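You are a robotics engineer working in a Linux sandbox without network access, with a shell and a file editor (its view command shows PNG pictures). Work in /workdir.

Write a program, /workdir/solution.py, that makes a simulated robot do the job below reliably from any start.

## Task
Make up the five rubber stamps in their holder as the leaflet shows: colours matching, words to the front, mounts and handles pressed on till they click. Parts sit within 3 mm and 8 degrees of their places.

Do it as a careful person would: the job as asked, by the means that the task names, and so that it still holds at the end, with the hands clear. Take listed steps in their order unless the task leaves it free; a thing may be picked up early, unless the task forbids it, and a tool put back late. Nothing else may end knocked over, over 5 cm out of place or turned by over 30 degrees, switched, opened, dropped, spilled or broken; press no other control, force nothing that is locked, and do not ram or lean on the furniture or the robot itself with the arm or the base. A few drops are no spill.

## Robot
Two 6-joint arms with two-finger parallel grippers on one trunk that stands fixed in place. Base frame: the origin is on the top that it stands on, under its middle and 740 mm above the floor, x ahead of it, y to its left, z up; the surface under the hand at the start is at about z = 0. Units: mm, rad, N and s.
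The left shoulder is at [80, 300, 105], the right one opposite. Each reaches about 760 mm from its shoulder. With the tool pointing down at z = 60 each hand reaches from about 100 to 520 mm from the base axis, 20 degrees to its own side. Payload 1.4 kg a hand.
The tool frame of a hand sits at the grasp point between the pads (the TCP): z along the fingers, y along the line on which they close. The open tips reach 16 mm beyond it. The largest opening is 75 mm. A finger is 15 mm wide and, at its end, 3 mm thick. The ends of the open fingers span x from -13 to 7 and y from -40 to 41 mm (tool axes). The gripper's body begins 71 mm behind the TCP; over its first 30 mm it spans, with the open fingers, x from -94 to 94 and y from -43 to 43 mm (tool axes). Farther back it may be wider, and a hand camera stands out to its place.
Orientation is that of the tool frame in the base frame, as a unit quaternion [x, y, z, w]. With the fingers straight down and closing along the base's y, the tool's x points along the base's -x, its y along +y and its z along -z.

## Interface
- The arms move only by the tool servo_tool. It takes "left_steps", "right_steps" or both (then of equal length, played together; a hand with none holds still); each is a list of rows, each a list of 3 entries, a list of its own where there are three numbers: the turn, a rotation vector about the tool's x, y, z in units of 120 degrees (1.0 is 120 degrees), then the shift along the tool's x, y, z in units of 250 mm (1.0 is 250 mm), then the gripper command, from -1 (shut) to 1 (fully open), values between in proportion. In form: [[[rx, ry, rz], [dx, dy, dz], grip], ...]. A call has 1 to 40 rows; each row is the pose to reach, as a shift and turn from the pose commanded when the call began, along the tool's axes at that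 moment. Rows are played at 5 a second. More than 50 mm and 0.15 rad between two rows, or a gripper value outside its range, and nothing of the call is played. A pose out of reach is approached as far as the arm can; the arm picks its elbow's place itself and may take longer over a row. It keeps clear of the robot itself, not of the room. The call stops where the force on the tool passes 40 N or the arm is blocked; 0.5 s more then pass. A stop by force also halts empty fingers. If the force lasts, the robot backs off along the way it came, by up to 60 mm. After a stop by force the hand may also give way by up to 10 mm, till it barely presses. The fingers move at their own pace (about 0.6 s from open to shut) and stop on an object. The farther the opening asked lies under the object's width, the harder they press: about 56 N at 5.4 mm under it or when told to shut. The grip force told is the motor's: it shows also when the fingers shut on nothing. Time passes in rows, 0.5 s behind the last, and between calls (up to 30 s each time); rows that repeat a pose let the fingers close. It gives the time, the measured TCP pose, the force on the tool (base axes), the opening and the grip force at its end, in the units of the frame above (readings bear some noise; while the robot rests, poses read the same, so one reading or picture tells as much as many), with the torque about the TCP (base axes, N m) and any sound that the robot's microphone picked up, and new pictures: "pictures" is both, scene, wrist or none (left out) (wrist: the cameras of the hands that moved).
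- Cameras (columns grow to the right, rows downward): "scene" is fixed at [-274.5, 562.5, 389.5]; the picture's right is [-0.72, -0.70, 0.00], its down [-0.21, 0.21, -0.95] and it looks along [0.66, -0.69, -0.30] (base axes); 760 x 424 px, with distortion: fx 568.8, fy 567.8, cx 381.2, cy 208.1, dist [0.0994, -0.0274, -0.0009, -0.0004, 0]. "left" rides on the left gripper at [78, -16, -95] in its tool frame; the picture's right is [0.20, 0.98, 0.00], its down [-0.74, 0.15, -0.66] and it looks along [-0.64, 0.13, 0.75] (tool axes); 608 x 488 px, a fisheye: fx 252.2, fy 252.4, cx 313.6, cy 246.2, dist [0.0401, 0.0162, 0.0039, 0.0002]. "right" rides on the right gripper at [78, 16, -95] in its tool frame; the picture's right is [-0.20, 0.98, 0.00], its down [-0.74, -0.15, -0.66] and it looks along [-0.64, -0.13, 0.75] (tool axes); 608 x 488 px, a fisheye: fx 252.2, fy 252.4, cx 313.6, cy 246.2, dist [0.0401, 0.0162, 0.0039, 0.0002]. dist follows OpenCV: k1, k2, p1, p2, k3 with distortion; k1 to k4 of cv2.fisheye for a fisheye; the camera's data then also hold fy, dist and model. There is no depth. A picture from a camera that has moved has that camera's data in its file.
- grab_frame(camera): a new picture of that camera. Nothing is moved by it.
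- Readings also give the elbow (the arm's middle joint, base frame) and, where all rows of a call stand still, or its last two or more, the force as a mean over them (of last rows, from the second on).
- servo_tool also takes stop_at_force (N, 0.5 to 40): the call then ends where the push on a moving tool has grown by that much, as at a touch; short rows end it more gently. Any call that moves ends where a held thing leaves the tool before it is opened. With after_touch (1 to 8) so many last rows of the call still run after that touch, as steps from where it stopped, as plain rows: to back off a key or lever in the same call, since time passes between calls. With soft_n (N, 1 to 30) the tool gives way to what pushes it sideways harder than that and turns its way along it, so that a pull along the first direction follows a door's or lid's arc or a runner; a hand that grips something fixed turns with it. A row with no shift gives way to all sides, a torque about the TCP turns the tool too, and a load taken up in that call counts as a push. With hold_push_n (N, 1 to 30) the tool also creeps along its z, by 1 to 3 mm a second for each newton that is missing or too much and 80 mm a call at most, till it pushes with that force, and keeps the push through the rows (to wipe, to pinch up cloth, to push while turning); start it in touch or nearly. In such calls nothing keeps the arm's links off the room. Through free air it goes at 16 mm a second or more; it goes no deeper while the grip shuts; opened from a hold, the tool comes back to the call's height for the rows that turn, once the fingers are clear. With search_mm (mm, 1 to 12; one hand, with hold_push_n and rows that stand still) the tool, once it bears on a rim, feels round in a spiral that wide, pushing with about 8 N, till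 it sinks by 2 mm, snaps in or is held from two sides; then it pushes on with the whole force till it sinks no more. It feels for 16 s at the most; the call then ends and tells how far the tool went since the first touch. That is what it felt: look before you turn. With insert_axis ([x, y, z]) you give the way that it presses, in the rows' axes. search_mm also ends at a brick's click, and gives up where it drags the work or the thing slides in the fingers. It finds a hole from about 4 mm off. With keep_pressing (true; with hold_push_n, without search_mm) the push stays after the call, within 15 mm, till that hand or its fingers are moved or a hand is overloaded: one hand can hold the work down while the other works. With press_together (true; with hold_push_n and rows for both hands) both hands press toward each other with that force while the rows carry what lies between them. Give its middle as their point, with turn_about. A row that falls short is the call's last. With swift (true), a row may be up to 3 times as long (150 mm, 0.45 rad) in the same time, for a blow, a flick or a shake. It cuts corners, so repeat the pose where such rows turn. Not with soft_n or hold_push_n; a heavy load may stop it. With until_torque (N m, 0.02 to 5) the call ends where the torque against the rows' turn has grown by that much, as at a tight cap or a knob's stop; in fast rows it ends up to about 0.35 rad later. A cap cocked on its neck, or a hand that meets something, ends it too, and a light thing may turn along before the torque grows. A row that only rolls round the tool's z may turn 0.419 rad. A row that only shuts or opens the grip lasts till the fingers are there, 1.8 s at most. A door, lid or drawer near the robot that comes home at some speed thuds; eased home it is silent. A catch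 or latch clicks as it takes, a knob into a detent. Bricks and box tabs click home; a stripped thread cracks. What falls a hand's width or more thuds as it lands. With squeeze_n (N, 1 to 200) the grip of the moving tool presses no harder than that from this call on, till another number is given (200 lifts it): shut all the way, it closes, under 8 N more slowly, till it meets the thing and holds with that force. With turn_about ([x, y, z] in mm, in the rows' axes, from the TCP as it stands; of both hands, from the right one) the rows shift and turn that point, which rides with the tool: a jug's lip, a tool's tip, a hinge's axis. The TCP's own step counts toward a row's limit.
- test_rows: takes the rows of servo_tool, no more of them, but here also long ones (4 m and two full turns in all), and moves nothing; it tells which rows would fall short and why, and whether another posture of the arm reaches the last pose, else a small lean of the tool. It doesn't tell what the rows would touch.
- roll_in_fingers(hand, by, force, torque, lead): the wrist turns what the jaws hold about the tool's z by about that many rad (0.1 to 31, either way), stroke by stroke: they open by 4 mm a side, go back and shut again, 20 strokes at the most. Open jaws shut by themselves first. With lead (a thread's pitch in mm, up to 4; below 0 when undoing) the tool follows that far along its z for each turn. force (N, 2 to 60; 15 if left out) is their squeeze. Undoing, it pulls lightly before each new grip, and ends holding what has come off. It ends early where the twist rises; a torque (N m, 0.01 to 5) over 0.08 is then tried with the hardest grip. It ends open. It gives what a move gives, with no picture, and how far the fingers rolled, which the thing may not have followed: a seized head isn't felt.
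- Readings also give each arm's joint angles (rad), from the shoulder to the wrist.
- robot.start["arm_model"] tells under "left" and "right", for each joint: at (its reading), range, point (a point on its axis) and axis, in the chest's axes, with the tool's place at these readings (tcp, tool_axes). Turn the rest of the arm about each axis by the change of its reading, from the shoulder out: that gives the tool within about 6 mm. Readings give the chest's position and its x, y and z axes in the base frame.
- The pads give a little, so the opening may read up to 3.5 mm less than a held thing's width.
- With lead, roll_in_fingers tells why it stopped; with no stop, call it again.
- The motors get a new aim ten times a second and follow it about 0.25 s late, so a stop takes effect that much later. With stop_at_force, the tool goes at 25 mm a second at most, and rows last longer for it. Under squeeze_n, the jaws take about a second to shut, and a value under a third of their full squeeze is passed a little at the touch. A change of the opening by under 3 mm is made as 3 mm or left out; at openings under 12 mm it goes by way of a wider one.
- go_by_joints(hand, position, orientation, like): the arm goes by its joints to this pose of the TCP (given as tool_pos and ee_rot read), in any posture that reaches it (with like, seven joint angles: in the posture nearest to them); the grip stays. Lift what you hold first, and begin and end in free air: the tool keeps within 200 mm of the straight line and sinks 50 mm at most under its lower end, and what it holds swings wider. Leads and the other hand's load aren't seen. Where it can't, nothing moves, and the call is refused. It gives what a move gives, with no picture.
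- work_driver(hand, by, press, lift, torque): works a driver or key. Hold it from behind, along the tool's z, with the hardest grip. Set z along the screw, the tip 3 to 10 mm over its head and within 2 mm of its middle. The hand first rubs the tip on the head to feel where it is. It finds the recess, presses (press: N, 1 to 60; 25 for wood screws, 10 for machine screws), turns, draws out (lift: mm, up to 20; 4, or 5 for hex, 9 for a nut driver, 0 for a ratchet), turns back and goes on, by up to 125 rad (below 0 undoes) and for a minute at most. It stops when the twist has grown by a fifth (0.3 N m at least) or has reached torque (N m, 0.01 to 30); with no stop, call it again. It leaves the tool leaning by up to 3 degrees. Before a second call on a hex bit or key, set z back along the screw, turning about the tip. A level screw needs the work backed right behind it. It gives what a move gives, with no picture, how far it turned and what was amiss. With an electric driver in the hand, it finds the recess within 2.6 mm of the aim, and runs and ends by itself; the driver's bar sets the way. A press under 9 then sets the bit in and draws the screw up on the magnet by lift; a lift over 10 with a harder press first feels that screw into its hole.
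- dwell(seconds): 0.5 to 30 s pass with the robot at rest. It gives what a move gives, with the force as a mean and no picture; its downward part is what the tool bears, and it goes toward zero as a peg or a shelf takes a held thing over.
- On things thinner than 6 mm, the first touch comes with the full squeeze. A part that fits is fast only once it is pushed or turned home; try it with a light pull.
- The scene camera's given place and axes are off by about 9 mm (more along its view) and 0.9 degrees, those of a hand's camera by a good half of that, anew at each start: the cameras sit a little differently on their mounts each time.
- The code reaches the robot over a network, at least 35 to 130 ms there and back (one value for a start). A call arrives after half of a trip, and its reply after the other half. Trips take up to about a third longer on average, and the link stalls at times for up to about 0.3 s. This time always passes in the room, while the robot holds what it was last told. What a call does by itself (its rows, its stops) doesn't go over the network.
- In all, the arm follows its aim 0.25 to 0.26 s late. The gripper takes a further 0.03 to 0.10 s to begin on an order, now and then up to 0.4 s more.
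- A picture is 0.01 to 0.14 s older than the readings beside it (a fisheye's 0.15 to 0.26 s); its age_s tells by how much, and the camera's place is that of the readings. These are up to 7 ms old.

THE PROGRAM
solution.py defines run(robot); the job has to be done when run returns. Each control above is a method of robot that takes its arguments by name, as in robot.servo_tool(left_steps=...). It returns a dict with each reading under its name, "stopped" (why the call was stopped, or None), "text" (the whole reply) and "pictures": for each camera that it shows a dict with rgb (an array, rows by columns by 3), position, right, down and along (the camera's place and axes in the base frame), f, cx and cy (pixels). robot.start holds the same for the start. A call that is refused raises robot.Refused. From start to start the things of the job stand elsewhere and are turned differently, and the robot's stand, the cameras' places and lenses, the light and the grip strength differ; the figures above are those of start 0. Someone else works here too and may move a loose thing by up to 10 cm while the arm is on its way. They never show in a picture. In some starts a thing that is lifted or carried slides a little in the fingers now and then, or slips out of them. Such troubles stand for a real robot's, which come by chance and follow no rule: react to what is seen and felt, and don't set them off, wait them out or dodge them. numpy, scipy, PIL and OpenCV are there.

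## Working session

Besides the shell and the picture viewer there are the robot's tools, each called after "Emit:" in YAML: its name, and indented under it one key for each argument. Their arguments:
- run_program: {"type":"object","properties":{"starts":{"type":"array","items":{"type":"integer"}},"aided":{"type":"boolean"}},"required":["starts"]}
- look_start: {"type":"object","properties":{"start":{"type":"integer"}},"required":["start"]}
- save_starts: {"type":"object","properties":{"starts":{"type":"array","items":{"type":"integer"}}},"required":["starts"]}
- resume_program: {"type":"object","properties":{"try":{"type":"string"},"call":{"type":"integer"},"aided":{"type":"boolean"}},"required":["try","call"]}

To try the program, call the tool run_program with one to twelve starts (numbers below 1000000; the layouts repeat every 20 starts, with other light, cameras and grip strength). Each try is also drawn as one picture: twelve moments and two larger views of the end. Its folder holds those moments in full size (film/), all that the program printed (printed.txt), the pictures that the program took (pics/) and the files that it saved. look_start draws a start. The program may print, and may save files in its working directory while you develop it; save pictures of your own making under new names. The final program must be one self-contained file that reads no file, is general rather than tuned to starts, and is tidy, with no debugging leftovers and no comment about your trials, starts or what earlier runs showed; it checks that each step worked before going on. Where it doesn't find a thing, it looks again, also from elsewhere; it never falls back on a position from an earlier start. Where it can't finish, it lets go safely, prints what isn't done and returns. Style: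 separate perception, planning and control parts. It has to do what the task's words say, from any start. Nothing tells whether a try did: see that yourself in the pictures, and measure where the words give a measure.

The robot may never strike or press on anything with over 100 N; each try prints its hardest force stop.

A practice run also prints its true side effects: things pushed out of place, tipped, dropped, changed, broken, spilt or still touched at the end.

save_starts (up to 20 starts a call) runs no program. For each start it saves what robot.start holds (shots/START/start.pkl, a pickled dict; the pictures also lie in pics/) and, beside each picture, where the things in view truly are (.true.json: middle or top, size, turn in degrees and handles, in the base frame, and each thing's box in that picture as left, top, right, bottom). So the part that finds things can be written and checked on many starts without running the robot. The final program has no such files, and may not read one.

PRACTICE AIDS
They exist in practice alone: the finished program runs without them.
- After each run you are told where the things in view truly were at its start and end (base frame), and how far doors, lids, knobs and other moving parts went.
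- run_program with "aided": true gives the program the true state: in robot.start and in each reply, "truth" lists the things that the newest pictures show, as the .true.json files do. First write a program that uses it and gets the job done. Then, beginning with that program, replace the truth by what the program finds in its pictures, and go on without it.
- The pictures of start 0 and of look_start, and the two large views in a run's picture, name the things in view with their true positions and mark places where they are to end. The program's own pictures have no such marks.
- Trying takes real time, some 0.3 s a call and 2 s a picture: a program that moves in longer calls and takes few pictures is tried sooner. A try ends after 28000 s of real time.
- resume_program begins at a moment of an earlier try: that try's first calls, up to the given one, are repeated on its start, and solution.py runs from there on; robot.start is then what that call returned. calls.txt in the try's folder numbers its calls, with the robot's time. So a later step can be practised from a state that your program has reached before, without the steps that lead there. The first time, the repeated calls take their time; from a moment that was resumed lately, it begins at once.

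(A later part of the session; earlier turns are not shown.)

```bash
cd /workdir; cat src/h_control.py; cat src/i_job.py
```

```text
# ======================================================================================
# Control: one arm
# ======================================================================================

ROW_TURN, ROW_SHIFT = 120 * DEG, 250.0
TOUCH_FORCE = 8.0
JOINT_SLACK = np.array([0.6, 1.0, 0.9, 0.7, 0.5, 0.6]) * DEG


class Setback(Exception):
    """A step did not work out; it may be tried again in another way."""


def read_pose(reply, side):
    return make_pose(Rotation.from_quat(reply[f'{side}_ee_rot']).as_matrix(), reply[f'{side}_tool_pos'])


def line_between(start, end, step):
    way = to_twist(inv(start) @ end)
    count = int(max(norm(way[:3]) / step, norm(way[3:]) / 0.1)) + 1
    return start @ from_twist(way * np.linspace(0, 1, count + 1)[1:, None])


class Arm:
    """Moves one arm to true poses, as far as the world knows the arm's errors."""

    def __init__(self, robot, side, world):
        self.robot, self.side, self.world = robot, side, world
        self.opening, self.least_width, self.clicks = MAX_OPENING, None, 0
        self.read(robot.start)
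        self.aim = self.reading

    def read(self, reply):
        self.reading = read_pose(reply, self.side)
        self.joints = inverse(self.side, self.reading)
        self.width = reply[f'{self.side}_gripper_width']
        self.force = np.array(reply[f'{self.side}_ft_force'])
        self.clicks += bool(re.search(r'heard:.*(snap|click)', reply['text']))
        self.world.set_joints(self.side, self.joints)
        if self.least_width is not None and self.width < self.least_width:
            raise Setback('it slipped out of the fingers')

    def pose(self):
        return self.world.pose(self.side)

    def play(self, poses, bearing_on=False, **options):
        """Run through poses, given as they are to read. Returns whether the call was stopped.

        What the arm falls short by is made up in the next move, unless it may be `bearing_on` something.
        """
        grip = 2 * self.opening / MAX_OPENING - 1
        rows = [[(twist[3:] / ROW_TURN).tolist(), (twist[:3] / ROW_SHIFT).tolist(), float(grip)]
                for twist in to_twist(inv(self.aim) @ np.array(poses))]
        try:
            reply = self.robot.servo_tool(**{f'{self.side}_steps': rows}, **options)
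        except self.robot.Refused as refusal:
            raise Setback(f'a move was refused: {refusal}') from None
        self.aim = poses[-1] if bearing_on and not reply['stopped'] else read_pose(reply, self.side)
        self.read(reply)
        return bool(reply['stopped'])

    def swing(self, joints):
        """Go to these readings with all joints turning evenly."""
        while True:
            steps = np.linspace(self.joints, joints, 60)
            poses = forward(self.side, steps)
            change = to_twist(inv(poses[:-1]) @ poses[1:])
            count = int(59 * max(norm(change[:, :3], axis=1).max() / 36, norm(change[:, 3:], axis=1).max() / 0.12)) + 2
            if self.play(forward(self.side, np.linspace(self.joints, joints, count + 1)[1:26])):
                raise Setback('the arm met something on its way')
            if count <= 25:
                return

    def glide(self, pose, step=15.0, touch=None):
        """Go straight to a true pose; with `touch`, stop at that force. Returns whether it was stopped."""
        joints = self.world.joints_for(self.side, pose)
        if joint_room(joints) < 0.005:
            raise Setback('a pose is out of reach')
        poses = line_between(self.aim, forward(self.side, joints), step)
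        return self.play([*poses, poses[-1]], **({'stop_at_force': touch} if touch else {}))

    def descend(self, pose, start, end, **options):
        """Come straight down between two heights over a true pose. Returns whether it was stopped.

        Every joint backs off first, so that friction and play always leave it on the same side.
        """
        heights = np.r_[start + 5, np.arange(start, end, -1.5), end, end]
        high, *path = self.world.joints_for(self.side, moved(pose, Z * heights[:, None]))
        if joint_room(np.array([high, *path])).min() < 0.005:
            raise Setback('a pose is out of reach')
        back = (high - path[0]) * (0, 1, 1, 1, 0, 0)
        back = np.where(back > 0, 1, -1) * np.maximum(np.abs(back), JOINT_SLACK)
        poses = forward(self.side, np.r_[path[0] + back * np.c_[[1, 1, 2 / 3, 1 / 3]], path])
        clear = moved(self.aim, Z * max(poses[0, 2, 3] - self.aim[2, 3], 0))
        return self.play([*line_between(self.aim, clear, 6), *line_between(clear, poses[0], 15), *poses[1:]], **options)

    def settle(self, pose, tolerance, tries=4):
        """Repeat a move until the friction of the joints leaves no more than a small error."""
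        for _ in range(tries):
            error = pose[:3, 3] - self.pose()[:3, 3]
            if norm(error * (1, 1, 0.5)) < tolerance and norm(to_twist(inv(pose) @ self.pose())[3:]) < DEG:
                return
            if self.glide(pose, touch=2 * TOUCH_FORCE):
                return

    def set_opening(self, opening):
        self.opening = min(opening, MAX_OPENING)
        self.play([self.aim] * 2, bearing_on=True)

    def press(self, force):
        """Push straight down with a force."""
        self.play([self.aim] * 8, hold_push_n=force, insert_axis=(-self.pose()[2, :3]).tolist())

    def read_again(self):
        self.read(self.robot.dwell(seconds=0.5))

    def snapshot(self):
        """A picture from the wrist, once the arm has come to rest."""
        self.read_again()
        return self.robot.grab_frame(camera=self.side)['pictures'][self.side]


# ======================================================================================
# Control: the job
# ======================================================================================

KINDS = ('die', 'mount', 'handle')
# Views over the table: bearing, radius, height and lean of the tool.
SURVEY = {
    'left': [(5, 170, 195, 22), (-30, 170, 195, 22), (-65, 170, 195, 22), (-100, 170, 195, 22), (-135, 170, 195, 22),
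             (-60, 190, 260, 38), (10, 190, 260, 38)],
    'right': [(-60, 220, 195, 22), (-28, 220, 195, 22), (4, 220, 195, 22), (36, 220, 195, 22), (68, 220, 195, 22),
              (0, 240, 260, 38)],
}
GRIP_PLAY = spread((1.0, 1.5, 1.0), (1.5, 1.5, 2.0))
CREEP = spread(0.15, 0.3)
SLIDE = spread((3.5, 0.7, 3.5), (1.5, 7, 1.5))
NUDGE = spread((0.4, 0.4, 0), (0, 0, 0.15))
SHOVE = spread((8, 8, 0), (0, 0, 3))


class Job:
    def __init__(self, robot):
        self.world = World(make_things(), {side: inverse(side, read_pose(robot.start, side)) for side in SIDES})
        self.perception, self.planner = Perception(self.world), Planner(self.world)
        self.arms = {side: Arm(robot, side, self.world) for side in SIDES}
        self.holder, self.rack, self.parts = self.perception.holder, self.perception.rack, self.perception.parts
        self.done = set()
        for side, arm in self.arms.items():
            self.perception.take(side, robot.start['pictures'][side], arm.width)

    # ---- getting about ----

    def refresh(self):
        """Return from older pictures to the arms as they stand now."""
        for side, arm in self.arms.items():
            self.world.set_joints(side, arm.joints)

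    def swing(self, arm, joints):
        self.refresh()
        route = self.planner.route(arm.side, joints, arm.width) if joint_room(joints) > 0.01 else None
        if route is None:
            raise Setback('there is no clear path')
        for joints in route:
            arm.swing(joints)

    def park(self, arm):
        if np.abs(arm.joints - parked_joints(arm.side)).max() > 0.1:
            self.swing(arm, parked_joints(arm.side))

    def travel(self, arm, pose):
        self.park(self.arms[other_side(arm.side)])
        self.swing(arm, self.world.joints_for(arm.side, pose))

    def draw_in(self):
        """Before anything is known of the table, bring both hands in towards their bases."""
        for side, arm in self.arms.items():
            height = max(arm.reading[2, 3], 140)
            arm.swing(inverse(side, polar_pose(side, arm.joints[0] / DEG, PARKED[side][1] + 20, height, 20)))

    # ---- looking ----

    def look(self, arm):
        return self.perception.take(arm.side, arm.snapshot(), arm.width)

    def survey(self, offset=0):
        """Look over the whole table with both wrists for whatever is not known."""
        pictures = []
        for side, arm in self.arms.items():
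            self.park(self.arms[other_side(side)])
            for bearing, *rest in SURVEY[side]:
                with suppress(Setback):
                    self.swing(arm, inverse(side, polar_pose(side, bearing + offset, *rest)))
                    pictures.append(self.look(arm))
        self.perception.survey(pictures)
        self.refresh()

    def view(self, spot, leave_out, tried):
        """Take a close picture of a spot from a side not yet tried."""
        choice = self.planner.viewpoint(spot, leave_out, tried)
        if choice is None:
            raise Setback('there is no place to look from')
        arm = self.arms[choice[0]]
        self.travel(arm, choice[1])
        tried.append(self.world.camera_frame(arm.side).pose[:3, 3])
        return self.look(arm)

    def locate(self, thing):
        """Make sure of where a loose thing lies, looking from more and more places."""
        tried = []
        for attempt in range(6):
            if attempt == 3:
                self.world.forget(thing)
            if not thing.known:
                self.survey(-12 * attempt % 30 - 15)
                continue
            picture = self.view(self.world.middle(thing), self.world.with_riders(thing), tried)
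            if self.perception.confirm(thing, picture):
                return
        raise Setback('it is not to be found')

    # ---- taking and setting down ----

    def pick(self, part):
        """Take a part; returns the transfer that it is held for."""
        for _ in range(4):
            if not part.sure:
                self.locate(part)
            transfer, planned_for = self.planner.transfer(part), self.world.pose(part)
            if transfer is None:
                raise Setback('no hand can take it')
            arm = self.arms[transfer.side]
            self.travel(arm, approach(planned_for @ transfer.hold, PICK_RISE)[0])
            self.world.unsettle(part, NUDGE * (part.parent is None))
            if self.perception.confirm(part, self.look(arm)):
                change = to_twist(inv(planned_for) @ self.world.pose(part))
                if norm(change[:3]) < 8 and norm(change[3:]) < 8 * DEG:
                    self.grip(arm, part, transfer.hold, transfer.width)
                    self.lift(arm, PICK_RISE)
                    return transfer
        raise Setback('it is not where it was seen')

    def grip(self, arm, part, hold, width):
        """From hovering over a part, go down round it and shut the fingers."""
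        arm.opening = min(width + PICK_GAP, MAX_OPENING)
        above = moved(self.world.pose(part) @ hold, Z * PICK_RISE)
        arm.glide(above)
        self.perception.follow_all(self.look(arm), [part])
        tool = self.world.pose(part) @ hold
        arm.settle(moved(tool, Z * (PICK_RISE - 2)), 1.0, 2)
        arm.glide(moved(tool, Z), 5, 2 * TOUCH_FORCE)
        if arm.pose()[2, 3] - tool[2, 3] < 5:
            arm.settle(tool, 0.5, 3)
        if arm.pose()[2, 3] - tool[2, 3] > 2.5:
            part.sure = False
            raise Setback('the fingers did not get round it')
        arm.set_opening(0)
        if not -4 < arm.width - width < 2:
            part.sure = False
            raise Setback('the fingers did not close on it as they should')
        self.world.hand_over(part, arm.side)
        self.world.unsettle(part, GRIP_PLAY)
        self.perception.centre_in_hand(part, hold)
        arm.least_width = arm.width - 6

    def lift(self, arm, rise):
        hover, above, _ = approach(arm.pose(), rise)
        arm.glide(above, 4)
        arm.glide(hover)

    def let_go(self, arm, part, onto, pose, rise):
        """Open the fingers on a part that rests in a pose, and draw them clear."""
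        arm.least_width = None
        self.world.put(part, onto, pose, spread((4, 4, 0.1), (0.1, 0.1, 3)) if onto is None else spread(0.7, 1.5))
        arm.set_opening(arm.width + 1 + RELEASE_GAP)
        self.lift(arm, rise)
        arm.set_opening(MAX_OPENING)

    def check_hold(self, arm, part, onto=None):
        """See how a part sits in the fingers now, and where the thing under it is."""
        picture = self.look(arm)
        self.world.unsettle(part, CREEP)
        self.world.unsettle(self.holder, NUDGE)
        seen = self.perception.follow_all(picture, [self.holder, part])
        if seen[part] < 0 and not self.perception.follow_loosely(picture, part, SLIDE):
            raise Setback('it sits askew in the fingers')
        if onto is not None and seen[self.holder] <= 0 and not self.perception.follow_loosely(picture, self.holder, SHOVE):
            self.holder.sure = False
            raise Setback('the holder is not where it was')

    def set_down(self, arm, part, goal):
        """Put the part in the hand on the table."""
        def tool():
            return goal @ inv(self.world.local_pose(part))

        self.travel(arm, approach(tool(), PICK_RISE)[0])
        with suppress(Setback):
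            self.check_hold(arm, part)
        arm.read_again()
        arm.glide(moved(tool(), Z * 6))
        if not arm.glide(moved(tool(), -Z), 1.5, TOUCH_FORCE):
            arm.glide(moved(tool(), -Z), 1.5, TOUCH_FORCE)
        self.let_go(arm, part, None, settled(part, self.world.pose(part), resting_poses(part.kind, part.colour)), PICK_RISE)

    # ---- seating ----

    def seat(self, arm, part, onto, goal):
        """Lower the part in the hand into its pocket, onto its peg or into its hole."""
        depth = SEAT_DEPTH[part.kind]

        def tool(height):
            return self.world.pose(onto) @ goal @ shift(z=height) @ inv(self.world.local_pose(part))

        def offset():
            return (inv(self.world.pose(onto) @ goal) @ self.world.pose(part))[:3, 3]

        self.travel(arm, approach(tool(0), depth + 10)[0])
        self.check_hold(arm, part, onto)
        arm.glide(tool(depth + 10))
        for _ in range(8):
            arm.glide(tool(depth + 6))
            for _ in range(3):
                arm.settle(tool(depth + 3), 0.3)
                self.check_hold(arm, part, onto)
                if norm(offset()[:2]) < 0.5:
                    break
            for height in (depth - 2, 0.5):
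                if arm.glide(tool(height), 1.5, TOUCH_FORCE):
                    break
            if offset()[2] < depth - 2.7:
                return
            arm.glide(tool(depth + 9), 4)
        raise Setback('it does not go in')

    def press_home(self, arm):
        """Press on what the hand holds until it clicks. Returns whether it did."""
        for force in (15, 24, 30, 30):
            if not arm.clicks:
                arm.press(force)
        return arm.clicks > 0

    def check_seated(self, arm, part):
        """Look whether a part sits in its place, from elsewhere if need be."""
        onto, seat = self.planner.seat_of(part)
        picture, tried = self.look(arm), []
        while not self.perception.is_seated(picture, part, seat):
            if len(tried) == 2:
                return False
            picture = self.view(self.world.middle(part), [part], tried)
        return True

    def press_again(self, part):
        """Take a seated part anew from above and press it."""
        onto, seat = self.planner.seat_of(part)
        grasp = self.planner.in_place(part)
        if grasp is None:
            raise Setback('no hand can press it')
        arm = self.arms[grasp.side]
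        self.travel(arm, approach(self.world.pose(part) @ grasp.hold, PICK_RISE)[0])
        self.perception.follow_all(self.look(arm))
        arm.clicks = 0
        self.grip(arm, part, grasp.hold, grasp.width)
        self.finish_part(arm, part, onto, self.world.local_pose_in(part, onto))

    def finish_part(self, arm, part, onto, goal):
        """Press a seated part home, let go of it and check it."""
        clicked = part.kind == 'die' or self.press_home(arm)
        self.let_go(arm, part, onto, goal, SEAT_DEPTH[part.kind] + 10)
        if not self.check_seated(arm, part):
            self.lose(part)
            raise Setback('it is not in its place')
        if clicked:
            self.done.add(part)

    def advance(self, part):
        """Take the next step with a part."""
        if not self.holder.sure:
            self.locate(self.holder)
        if part.parent is self.planner.seat_of(part)[0]:
            return self.press_again(part)
        transfer = self.pick(part)
        arm = self.arms[transfer.side]
        if transfer.onto is None:
            return self.set_down(arm, part, transfer.goal)
        arm.clicks = 0
        self.seat(arm, part, transfer.onto, transfer.goal)
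        self.finish_part(arm, part, transfer.onto, transfer.goal)

    # ---- when something goes wrong ----

    def lose(self, part):
        """A part has fallen near where it was last; it may lie any way up."""
        spot = self.world.middle(part) * (1, 1, 0)
        self.world.put(part, None, shift(*spot) @ resting_poses(part.kind, part.colour)[0], ON_TABLE)
        part.sure, part.tumbled = False, True

    def recover(self, part):
        """Leave both hands empty, open and clear of things."""
        for arm in self.arms.values():
            if part.parent == arm.side and arm.width > arm.least_width:
                with suppress(Setback):
                    self.rise_clear(arm)
                    place = self.planner.to_table(part, *self.planner.as_held(part, arm.width))
                    if place:
                        self.set_down(arm, part, place.goal)
            if part.parent == arm.side:
                self.lose(part)
            arm.least_width = None
            if arm.opening < MAX_OPENING:
                arm.set_opening(max(arm.opening, arm.width + RELEASE_GAP))
                self.rise_clear(arm)
                arm.set_opening(MAX_OPENING)

    def rise_clear(self, arm):
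        with suppress(Setback):
            self.lift(arm, PICK_RISE)

    def install(self, part):
        setbacks = 0
        for _ in range(10):
            if part in self.done or setbacks == 4:
                return
            try:
                self.advance(part)
            except Setback as setback:
                print(f'{part.name}: {setback}')
                setbacks += 1
                self.recover(part)

    def run(self):
        self.draw_in()
        self.survey()
        for kind in KINDS:
            for _ in range(2):
                for part in self.parts:
                    below = self.planner.seat_of(part)[0]
                    if part.kind == kind and (below is self.holder or below in self.done):
                        self.install(part)
        for arm in self.arms.values():
            with suppress(Setback):
                self.park(arm)
        missing = [part.name for part in self.parts if part not in self.done]
        print('Not done: ' + ', '.join(missing) if missing else 'All five stamps are made up.')


def run(robot):
    Job(robot).run()
```

```bash
cd /workdir; cat src/a_geometry.py src/b_shapes.py src/c_kinematics.py
```

```text
"""Make up five rubber stamps in their holder: all dies, then all mounts, then all handles.

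Perception  fits models of the things to the wrist pictures; one Kalman filter keeps the poses
            of the things together with the errors of both arms and their cameras.
Planning    chooses grasps, places to set a part down on the way, and clear paths.
Control     moves the arms, picks parts up, seats them and checks every step.

Lengths are in mm, angles in rad, forces in N. A pose is a 4 x 4 matrix, a twist is a shift
followed by a rotation vector. The x axis of a part runs along its word, its front is -y.
"""
import re
from collections import namedtuple
from contextlib import suppress
from functools import lru_cache, partial
from itertools import product

import cv2
import numpy as np
from scipy.sparse.csgraph import dijkstra
from scipy.spatial import Delaunay
from scipy.spatial.distance import cdist
from scipy.spatial.transform import Rotation

# ======================================================================================
# Geometry
# ======================================================================================

DEG = np.pi / 180
X, Y, Z = np.eye(3)
inv = np.linalg.inv
norm = np.linalg.norm


def unit(vectors):
    return vectors / (norm(vectors, axis=-1, keepdims=True) + 1e-12)


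def skew(v):
    return np.array([[0, -v[2], v[1]], [v[2], 0, -v[0]], [-v[1], v[0], 0]])


def make_pose(rotation=np.eye(3), position=(0, 0, 0)):
    shape = np.broadcast_shapes(np.shape(rotation)[:-2], np.shape(position)[:-1])
    pose = np.zeros(shape + (4, 4))
    pose[..., :3, :3], pose[..., :3, 3], pose[..., 3, 3] = rotation, position, 1
    return pose


def shift(x=0.0, y=0.0, z=0.0):
    return make_pose(position=np.stack(np.broadcast_arrays(x, y, z), -1))


def turn(axis, angle):
    k, angle = skew(axis), np.asarray(angle, float)[..., None, None]
    return make_pose(np.eye(3) + np.sin(angle) * k + (1 - np.cos(angle)) * (k @ k))


def from_twist(twist):
    twist = np.asarray(twist, float)
    return make_pose(Rotation.from_rotvec(twist[..., 3:]).as_matrix(), twist[..., :3])


def to_twist(pose):
    return np.concatenate([pose[..., :3, 3], Rotation.from_matrix(pose[..., :3, :3]).as_rotvec()], -1)


def adjoint(pose):
    """The matrix that takes twists from the pose's own axes to those of its parent."""
    rotation = pose[:3, :3]
    return np.block([[rotation, skew(pose[:3, 3]) @ rotation], [np.zeros((3, 3)), rotation]])


def transform(pose, points):
    points = np.asarray(points, float)
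    if pose.ndim == 2:
        return points @ pose[:3, :3].T + pose[:3, 3]
    return points @ np.swapaxes(pose[..., :3, :3], -1, -2) + pose[..., None, :3, 3]


def moved(pose, offset):
    """The pose shifted along its parent's axes."""
    return make_pose(position=offset) @ pose


def heading(pose):
    return np.arctan2(pose[..., 1, 0], pose[..., 0, 0])


def wrap(angle):
    return (angle + np.pi) % (2 * np.pi) - np.pi


def spread(shifts, degrees):
    """Covariance of a twist from its standard deviations."""
    return np.diag(np.r_[np.broadcast_to(shifts, 3), np.broadcast_to(degrees, 3) * DEG] ** 2)


def in_own_axes(pose, covariance):
    """A twist covariance given along the parent's axes, restated along the pose's own."""
    change = np.kron(np.eye(2), pose[:3, :3].T)
    return change @ covariance @ change.T


class Boxes:
    """Oriented boxes that hide things from a camera and stand in the way of an arm."""

    def __init__(self, boxes):
        self.inverse = inv(np.reshape([pose for pose, _ in boxes], (-1, 4, 4)))
        self.half = np.reshape([half for _, half in boxes], (-1, 1, 3))

    def distance(self, points):
        """Signed distance of each point to the nearest box."""
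        excess = np.abs(transform(self.inverse, points.reshape(-1, 3))) - self.half
        signed = norm(np.maximum(excess, 0), axis=-1) + np.minimum(excess.max(-1), 0)
        return signed.min(0, initial=1e3).reshape(points.shape[:-1])

    def hide(self, eye, points):
        """Whether a box lies between the eye and each point."""
        start = transform(self.inverse, eye[None])
        step = transform(self.inverse, points + unit(eye - points) * 1.5) - start + 1e-9
        one, other = (-self.half - start) / step, (self.half - start) / step
        enter = np.maximum(np.minimum(one, other).max(-1), 0)
        leave = np.minimum(np.maximum(one, other).min(-1), 1)
        return (enter < leave).any(0)


# ======================================================================================
# Models of the things
# ======================================================================================

COLOURS = ('blue', 'red', 'green', 'yellow', 'white')
FOOTPRINT = dict(zip(COLOURS, ((56, 26), (50, 32), (44, 26), (40, 36), (34, 30))))
POCKET_X = dict(zip(COLOURS, (-126.8, -52.4, 16.0, 79.4, 137.8)))
POCKET_PLAY, POCKET_DEPTH = 0.7, 5.0
HOLDER_SIZE = (335.0, 70.0, 21.0)
RACK_SIZE, RACK_PITCH = (300.0, 50.0, 16.0), 62.0
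DIE_HEIGHT, DIE_PEG = 10.0, 6.0
MOUNT_HEIGHT = 18.0
HANDLE_PEG = 10.0
HANDLE_PROFILE = np.array([(0, 3.6), (9.99, 3.6), (10, 8), (14, 8), (18, 5.5), (30, 6.3), (42, 13.3), (51, 13.3),
                           (55, 11), (57.6, 6), (58, 0)])
KNOB_MIDDLE, KNOB_WIDTH = np.array([0, 0, 46.0]), 26.6
FINGER_OUTLINE = np.array([(-53.5, 2.4, -40), (-7.25, 0, 13.4), (6.3, 0, 15.4), (7.3, 2.6, 15.1),
                           (7.25, 7.5, -12.2), (7.25, 21.5, -46)])
LEAFLET_SIZE, LEAFLET_DEPTH = (420.0, 300.0), 193.0
LEAFLET_SHEET = turn(X, 62 * DEG)
# The dark bars of its print: both ends and the half thickness.
LEAFLET_BARS = ((-190, 199, -78, 185, 9), (-58, 197, 56, 181, 14), (76, 195, 192, 180, 16), (-196, 53, -78, 40, 10),
                (-58, 72, 56, 60, 12), (76, 65, 195, 65, 12), (-192, 285, 132, 285, 6), (74, 131, 194, 131, 6))

# Colours against the table's, as logarithms: a line in the plane of red / green and blue / green
# that runs from glaring to matt, the width of that line, and the range of brightness.
Material = namedtuple('Material', 'start end width brightness')
PALETTE = {
    'table': Material((0.0, 0.0), (0.01, -0.01), 0.028, (-0.6, 0.2)),
    'blue': Material((-0.16, 0.40), (-0.62, 0.86), 0.08, (-1.2, 0.3)),
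    'red': Material((0.28, 0.08), (1.35, 0.0), 0.10, (-1.5, 0.3)),
    'green': Material((-0.22, -0.08), (-1.05, -0.40), 0.08, (-1.2, 0.3)),
    'yellow': Material((0.06, -0.36), (0.16, -1.50), 0.055, (-1.0, 0.4)),
    'white': Material((-0.04, 0.07), (-0.085, 0.16), 0.028, (-0.2, 0.8)),
    'wood': Material((0.085, -0.11), (0.17, -0.27), 0.032, (-0.7, 0.15)),
    'brown': Material((0.07, -0.03), (0.21, -0.24), 0.042, (-1.4, -0.3)),
    'slate': Material((-0.055, 0.10), (-0.135, 0.26), 0.028, (-0.5, 0.4)),
    'pocket': Material((-0.055, 0.10), (-0.135, 0.26), 0.028, (-0.9, -0.15)),
    'dark': Material((-0.06, 0.12), (0.10, 0.0), 0.07, (-2.5, -0.7)),
}
MATERIALS = tuple(PALETTE)

Edges = namedtuple('Edges', 'point along inward line')
Patches = namedtuple('Patches', 'point area material')


class Shape:
    """A rigid thing: edges of its plain faces, coloured patches of its surface, and boxes round it."""

    def __init__(self, spacing):
        self.spacing = spacing
        self.edges, self.patches, self.boxes = [], [], []
        self.tags = {}

    def add_box(self, size, centre):
        self.boxes.append((shift(*centre), np.array(size) / 2))

    def add_edge(self, start, end, normal, inward, tag=''):
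        """A border of a face whose colour is plain from there as far as `inward` reaches."""
        start, end = np.array(start, float), np.array(end, float)
        start, end = start + unit(end - start) * 0.8, end - unit(end - start) * 0.8
        count = max(1, round(norm(end - start) / self.spacing))
        along = (end - start) / count / 2
        line = len(self.edges)
        self.edges += [np.r_[start + (2 * i + 1) * along, along, inward, normal, line] for i in range(count)]
        self.tags[line] = tag

    def add_circle(self, centre, radius, normal, plain, tag=''):
        line = len(self.edges)
        self.tags[line] = tag
        for angle in np.arange(0, 360, 30) * DEG:
            outward = np.array([np.cos(angle), np.sin(angle), 0])
            self.edges.append(np.r_[centre + radius * outward, np.cross(Z, outward) * radius / 5, plain * outward, normal, line])

    def add_face(self, centre, right, up, material, plain=(0, 0, 0, 0), tag=''):
        """A rectangle seen from outside; `plain` is for its left, right, lower and upper edge."""
        centre, right, up = (np.array(v, float) for v in (centre, right, up))
        normal = unit(np.cross(right, up))
        for k, (depth, out, along) in enumerate(zip(plain, (-right, right, -up, up), (up, up, right, right))):
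            if depth:
                self.add_edge(centre + out - along, centre + out + along, normal, -unit(out) * depth, tag + ' ' + 'lrdu'[k])
        if material:
            counts = [max(1, round(1.6 * norm(v) / self.spacing)) for v in (right, up)]
            area = 4 * norm(right) * norm(up) / np.prod(counts)
            self.patches += [np.r_[centre + ((2 * i + 1) / counts[0] - 1) * right + ((2 * j + 1) / counts[1] - 1) * up,
                                   normal * area, MATERIALS.index(material)]
                             for i in range(counts[0]) for j in range(counts[1])]

    def add_walls(self, half_x, half_y, low, high, material, plain=(0, 0, 0, 0), sides=(-Y, X, Y, -X), tag=''):
        half = np.array([half_x, half_y, 0])
        for out in sides:
            self.add_face(out * half + Z * (low + high) / 2, np.cross(Z, out) * half, Z * (high - low) / 2,
                          material, plain, tag + ('x' if out[0] else 'y'))

    def finish(self):
        self.edges, patches = np.reshape(self.edges, (-1, 13)), np.reshape(self.patches, (-1, 7))
        self.patches = Patches(patches[:, :3], patches[:, 3:6], patches[:, 6].astype(int))
        return self

    def outline(self, eye):
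        """The edges of the faces that are turned to the eye."""
        edges = self.edges[(unit(eye - self.edges[:, :3]) * self.edges[:, 9:12]).sum(1) > 0.12]
        return Edges(edges[:, :3], edges[:, 3:6], edges[:, 6:9], edges[:, 12])

    def surface(self, eye):
        """The patches that are turned to the eye."""
        return select(self.patches, ((eye - self.patches.point) * self.patches.area).sum(1) > 0)


class HandleShape(Shape):
    """The turned handle, from the tip of its peg along z."""

    def __init__(self, colour):
        super().__init__(3.5)
        self.add_box((24, 24, 24), (0, 0, 46))
        self.add_box((14, 14, 24), (0, 0, 22))
        self.add_box((6, 6, 10), (0, 0, 5))
        rings = []
        for k, ((z0, r0), (z1, r1)) in enumerate(zip(HANDLE_PROFILE, HANDLE_PROFILE[1:])):
            length = np.hypot(z1 - z0, r1 - r0)
            count = max(1, round(length / self.spacing))
            rings += [(z0 + (z1 - z0) * s, r0 + (r1 - r0) * s, (r0 - r1) / length, (z1 - z0) / length, length / count, k)
                      for s in (np.arange(count) + 0.5) / count]
        self.rings = np.array(rings)
        for z, radius, normal_z, normal_r, width, _ in rings:
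            for angle in np.arange(0, 360, 36) * DEG + z:
                out = np.array([np.cos(angle), np.sin(angle), 0])
                self.patches.append(np.r_[out * radius + Z * z, (out * normal_r + Z * normal_z) * width * radius * 36 * DEG,
                                          MATERIALS.index(colour if z >= HANDLE_PEG - 0.1 else 'wood')])
        self.finish()

    @staticmethod
    def in_sight(eye, points):
        way = points[:, None] + unit(eye - points)[:, None] * np.arange(1.5, 50, 2.5)[:, None]
        radius = np.interp(way[..., 2], *HANDLE_PROFILE.T, left=0, right=0)
        return (norm(way[..., :2], axis=-1) > radius - 0.15).all(1)

    def outline(self, eye):
        """The silhouette: it runs along the flanks and round the corners of the profile."""
        distance, bearing = norm(eye[:2]) + 1e-6, np.arctan2(eye[1], eye[0])
        found = []
        for z, radius, normal_z, normal_r, width, line in self.rings:
            cosine = (radius + normal_z / (normal_r + 1e-9) * (z - eye[2])) / distance
            for angle in bearing + np.arccos(cosine) * np.array([-1, 1]) if abs(cosine) < 1 else ():
                out = np.array([np.cos(angle), np.sin(angle), 0])
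                found.append(np.r_[out * radius + Z * z, (Z * normal_r - out * normal_z) * width / 2,
                                   -(out * normal_r + Z * normal_z) * 3, line])
        steps = np.diff(HANDLE_PROFILE, axis=0)
        slopes = np.arctan2(-steps[:, 1], steps[:, 0])
        for k, ((z, radius), below, above) in enumerate(zip(HANDLE_PROFILE, np.r_[-np.pi / 2, slopes], slopes)):
            angles = bearing + np.linspace(0, 2 * np.pi, int(radius) * 2 + 2, endpoint=False)
            out = np.c_[np.cos(angles), np.sin(angles), 0 * angles]
            points = out * radius + Z * z
            sight = unit(eye - points)
            facing = [(sight * (out * np.cos(s) + Z * np.sin(s))).sum(1) > 0 for s in (below, above)]
            along = np.cross(Z, out)
            inward = unit(np.cross(along, sight))
            inward *= -np.sign(inward @ Z * np.sin((below + above) / 2)
                               + (inward * out).sum(1) * np.cos((below + above) / 2))[:, None]
            found += list(np.c_[points, along * 1.2, inward * 3, 0 * angles + k][(facing[0] != facing[1]) & (above > below)])
        found = np.reshape(found, (-1, 10))
        found = found[self.in_sight(eye, found[:, :3])]
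        return Edges(found[:, :3], found[:, 3:6], found[:, 6:9], found[:, 9])

    def surface(self, eye):
        patches = super().surface(eye)
        return select(patches, self.in_sight(eye, patches.point))


def select(record, keep):
    return type(record)(*(field[keep] for field in record))


def die_shape(colour):
    x, y = np.array(FOOTPRINT[colour]) / 2
    shape = Shape(4.0)
    shape.add_box((2 * x, 2 * y, DIE_HEIGHT), (0, 0, DIE_HEIGHT / 2))
    shape.add_box((7, 7, DIE_PEG), (0, 0, DIE_HEIGHT + DIE_PEG / 2))
    shape.add_face((0, y / 2 - 2, DIE_HEIGHT), X * x, Y * (y / 2 + 2), colour, (5, 5, 0, 4), 'top')
    shape.add_face((0, -y / 2 - 2, DIE_HEIGHT), X * x, Y * (y / 2 - 2), colour, (1.5, 1.5, 1.5, 0), 'word')
    shape.add_walls(x, y, 6, DIE_HEIGHT, colour, (4, 4, 2.5, 2.5), tag='plate')
    shape.add_walls(x, y, 1.5, 3.5, 'red', (0, 0, 1.2, 0), tag='rubber')
    shape.add_face((0, 0, 1.5), X * x, -Y * y, 'red', (2, 2, 2, 2), 'under')
    return shape.finish()


def mount_shape(colour):
    x, y = np.array(FOOTPRINT[colour]) / 2
    height, label = MOUNT_HEIGHT, -4.5
    shape = Shape(4.0)
    shape.add_box((2 * x, 2 * y, height), (0, 0, height / 2))
    shape.add_face((0, (y + label) / 2, height), X * x, Y * (y - label) / 2, 'wood', (5, 5, 0, 4), 'top')
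    for sign in (-1, 1):
        shape.add_edge((sign * 5, label, height), (sign * (x - 1), label, height), Z, Y * 4, 'label border')
    shape.add_face((0, (1 - y + label) / 2, height), X * (x - 1), Y * (y - 1 + label) / 2, colour, (1.2, 1.2, 1, 0), 'toplabel')
    shape.add_face((0, -y, height / 2), X * (x - 1), Z * (height / 2 - 1), colour, (1.2, 1.2, 1.5, 1.5), 'frontlabel')
    shape.add_walls(x, y, 0, height, 'wood', (5, 5, 5, 5), (X, Y, -X), 'wall')
    shape.add_face((0, 0, 0), X * x, -Y * y, 'wood', (5, 5, 5, 5), 'under')
    shape.add_circle(Z * height, 4.0, Z, -3, 'hole')
    shape.add_circle(Z * 0, 4.0, -Z, -3, 'lower hole')
    return shape.finish()


def holder_shape():
    x, y, height = HOLDER_SIZE[0] / 2, HOLDER_SIZE[1] / 2, HOLDER_SIZE[2]
    floor = height - POCKET_DEPTH
    shape = Shape(8.0)
    shape.add_box((2 * x, 2 * y, floor), (0, 0, floor / 2))
    shape.add_face((0, 0, height), X * x, Y * y, None, (5, 5, 7, 7), 'top')
    shape.add_walls(x, y, 0, height, 'slate', (6, 6, 4, 0), tag='wall')
    bars = [-x]
    for colour in COLOURS:
        middle, (a, b) = POCKET_X[colour], np.array(FOOTPRINT[colour]) / 2 + POCKET_PLAY
        bars += [middle - a, middle + a]
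        shape.add_face((middle, 0, floor), X * a, Y * b, 'pocket')
        for sign in (-1, 1):
            shape.add_edge((middle + sign * a, -b, height), (middle + sign * a, b, height), Z, X * sign * 5, 'pocket x')
            shape.add_edge((middle - a, sign * b, height), (middle + a, sign * b, height), Z, Y * sign * 7, 'pocket y')
            shape.add_face((middle, sign * (y + b) / 2, height), X * a, Y * (y - b) / 2, 'slate')
            shape.add_box((2 * a, y - b, POCKET_DEPTH), (middle, sign * (y + b) / 2, (floor + height) / 2))
    for left, right in np.reshape(bars + [x], (-1, 2)):
        shape.add_face(((left + right) / 2, 0, height), X * (right - left) / 2, Y * y, 'slate')
        shape.add_box((right - left, 2 * y, POCKET_DEPTH), ((left + right) / 2, 0, (floor + height) / 2))
    return shape.finish()


def rack_shape():
    x, y, height = RACK_SIZE[0] / 2, RACK_SIZE[1] / 2, RACK_SIZE[2]
    shape = Shape(8.0)
    shape.add_box(RACK_SIZE, (0, 0, height / 2))
    shape.add_face((0, 0, height), X * x, Y * y, 'brown', (8, 8, 8, 8), 'top')
    shape.add_walls(x, y, 0, height, 'brown', (6, 6, 6, 0), tag='wall')
    return shape.finish()


def leaflet_shape():
    """The stand, from the middle of the lower edge of its sheet; the room ends behind it."""
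    width, length = LEAFLET_SIZE
    up = LEAFLET_SHEET[:3, 1] * length
    shape = Shape(15.0)
    shape.add_face(up / 2, X * width / 2, up / 2, None, (5, 5, 4, 5), 'sheet')
    shape.boxes.append((LEAFLET_SHEET @ shift(0, length / 2, -10), np.array([width / 2, length / 2, 10])))
    shape.add_box((width, LEAFLET_DEPTH, 4), (0, LEAFLET_DEPTH / 2, 2))
    shape.add_box((width, LEAFLET_DEPTH - up[1], up[2]), (0, (LEAFLET_DEPTH + up[1]) / 2, up[2] / 2))
    shape.add_box((3000, 100, 1500), (0, LEAFLET_DEPTH + 50, 0))
    return shape.finish()


@lru_cache(maxsize=8)
def finger_shape(opening):
    """The outline of both fingers in the tool's frame, as the wrist camera sees it."""
    shape = Shape(4.0)
    towards_camera = unit(X - Z)
    for sign in (-1, 1):
        corners = (FINGER_OUTLINE + Y * opening / 2) * (1, sign, 1)
        for k, (start, end, inward) in enumerate(zip(corners, corners[1:], (X * 5, -Z * 4, -Z * 4, -Y * sign * 2.5, -Y * sign * 4))):
            shape.add_edge(start, end, towards_camera, inward, 'finger %d' % k)
    return shape.finish()


def centre_of(shape):
    return shape.patches.point.mean(0)


def resting_poses(kind, colour):
    """How a thing can lie on a level surface with its middle over the origin; the usual way first."""
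    if kind == 'handle':
        return [shift(0, 0, 11.4) @ turn(Y, 80.6 * DEG) @ shift(z=-29)]
    if kind not in ('die', 'mount'):
        return [np.eye(4)]
    x, y = np.array(FOOTPRINT[colour]) / 2
    z = (DIE_HEIGHT if kind == 'die' else MOUNT_HEIGHT) / 2
    ways = [(X, 0, z), (X, 90, y), (X, -90, y), (Y, 90, x), (Y, -90, x)]
    if kind == 'mount':
        ways.append((X, 180, z))
    else:
        slope = np.arctan2(DIE_PEG, y - 3.5)
        ways += [(X, 180 + sign * slope / DEG, y * np.sin(slope) + z * np.cos(slope)) for sign in (-1, 1)]
    return [shift(z=height) @ turn(axis, angle * DEG) @ shift(z=-z) for axis, angle, height in ways]


# ======================================================================================
# Kinematics
# ======================================================================================

SIDES = ('left', 'right')
ARM_BASE = {'left': np.array([60.0, 300, 105]), 'right': np.array([60.0, -300, 105])}
JOINT_AXES = (Z, Y, Y, Y, -X, -Z)
JOINT_ZEROS = np.array([0, 0, 90, 90, 90, 0]) * DEG
LINKS = np.array([(0, 0, 0), (20, 0, 0), (0, 0, 264), (245, 0, 60), (0, 0, -74), (0, 0, 0)], float)
JOINT_LOW = np.array([-2.58, -1.535, 0.035, -1.535, 0.035, -2.059])
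JOINT_HIGH = np.array([2.58, 2.059, 3.054, 1.535, 3.106, 2.059])
LINK_MASSES = ((1.4, (0, 0, 132)), (1.0, (120, 0, 50)), (0.45, (10, 0, -50)), (0.4, (0, 0, -10)), (0.7, (-10, 0, -70)))
DOWN = turn(Y, np.pi)
FLANGE_TO_TOOL = shift(-44, 0, -166.3) @ DOWN
MAX_OPENING = 75.0


def link_frames(side, joints):
    """The frame behind each joint, then that of the tool."""
    frames, frame = [], shift(*ARM_BASE[side])
    for i, (link, axis) in enumerate(zip(LINKS, JOINT_AXES)):
        frame = frame @ shift(*link) @ turn(axis, joints[..., i] - JOINT_ZEROS[i])
        frames.append(frame)
    return frames + [frame @ FLANGE_TO_TOOL]


def forward(side, joints):
    return link_frames(side, joints)[-1]


def inverse(side, pose):
    """Joint angles for tool poses, elbow up; NaN where the arm is too short."""
    flange = pose @ inv(FLANGE_TO_TOOL)
    x, y, z = np.moveaxis(flange[..., :3, 3] - ARM_BASE[side], -1, 0)
    bearing = np.arctan2(y, x)
    wrist = turn(Z, -bearing) @ flange
    pitch = np.arctan2(wrist[..., 0, 2], wrist[..., 2, 2])
    sideways = -np.arcsin(np.clip(wrist[..., 1, 2], -1, 1))
    roll = np.arctan2(wrist[..., 1, 0], wrist[..., 1, 1])
    out = np.hypot(x, y) - LINKS[1, 0] - LINKS[4, 2] * np.sin(pitch)
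    up = z - LINKS[4, 2] * np.cos(pitch)
    upper, fore, span = norm(LINKS[2]), norm(LINKS[3]), np.hypot(out, up)
    with np.errstate(invalid='ignore'):
        rise = np.arctan2(up, out) + np.arccos((upper ** 2 + span ** 2 - fore ** 2) / (2 * upper * span))
    shoulder = np.pi / 2 - rise
    forearm = np.arctan2(LINKS[3, 2], LINKS[3, 0]) - np.arctan2(up - upper * np.sin(rise), out - upper * np.cos(rise))
    return np.stack([bearing, shoulder, forearm - shoulder, pitch - forearm, -sideways, -roll], -1) + JOINT_ZEROS


def joint_room(joints):
    """How far the joints are from their nearest limit, counting a stretched elbow as one."""
    room = np.minimum(joints - JOINT_LOW, JOINT_HIGH - joints).min(-1)
    return np.nan_to_num(np.minimum(room, joints[..., 2] - 0.33), nan=-1.0)


def gravity_torques(side, joints):
    """Rough load on each joint in N m, for the sag of the arm."""
    frames = link_frames(side, joints)
    torques = np.zeros(joints.shape)
    for i in range(1, 6):
        axis = frames[i][..., :3, :3] @ JOINT_AXES[i]
        for frame, (mass, centre) in list(zip(frames[1:], LINK_MASSES))[i - 1:]:
            lever = frame[..., :3, :3] @ centre + frame[..., :3, 3] - frames[i][..., :3, 3]
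            torques[..., i] += (np.cross(lever, -Z * mass * 0.00981) * axis).sum(-1)
    return torques


def camera_mount(side):
    """Nominal pose of a wrist camera in the tool's frame."""
    axes = np.array([(-0.2026, -0.7387, -0.6429), (0.9793, -0.1528, -0.133), (0, -0.6565, 0.7543)])
    mount = make_pose(Rotation.from_matrix(axes).as_matrix(), (78, 16.2, -95))
    return mount if side == 'right' else np.diag([1, -1, 1, 1]) @ mount @ np.diag([-1, 1, 1, 1])
```

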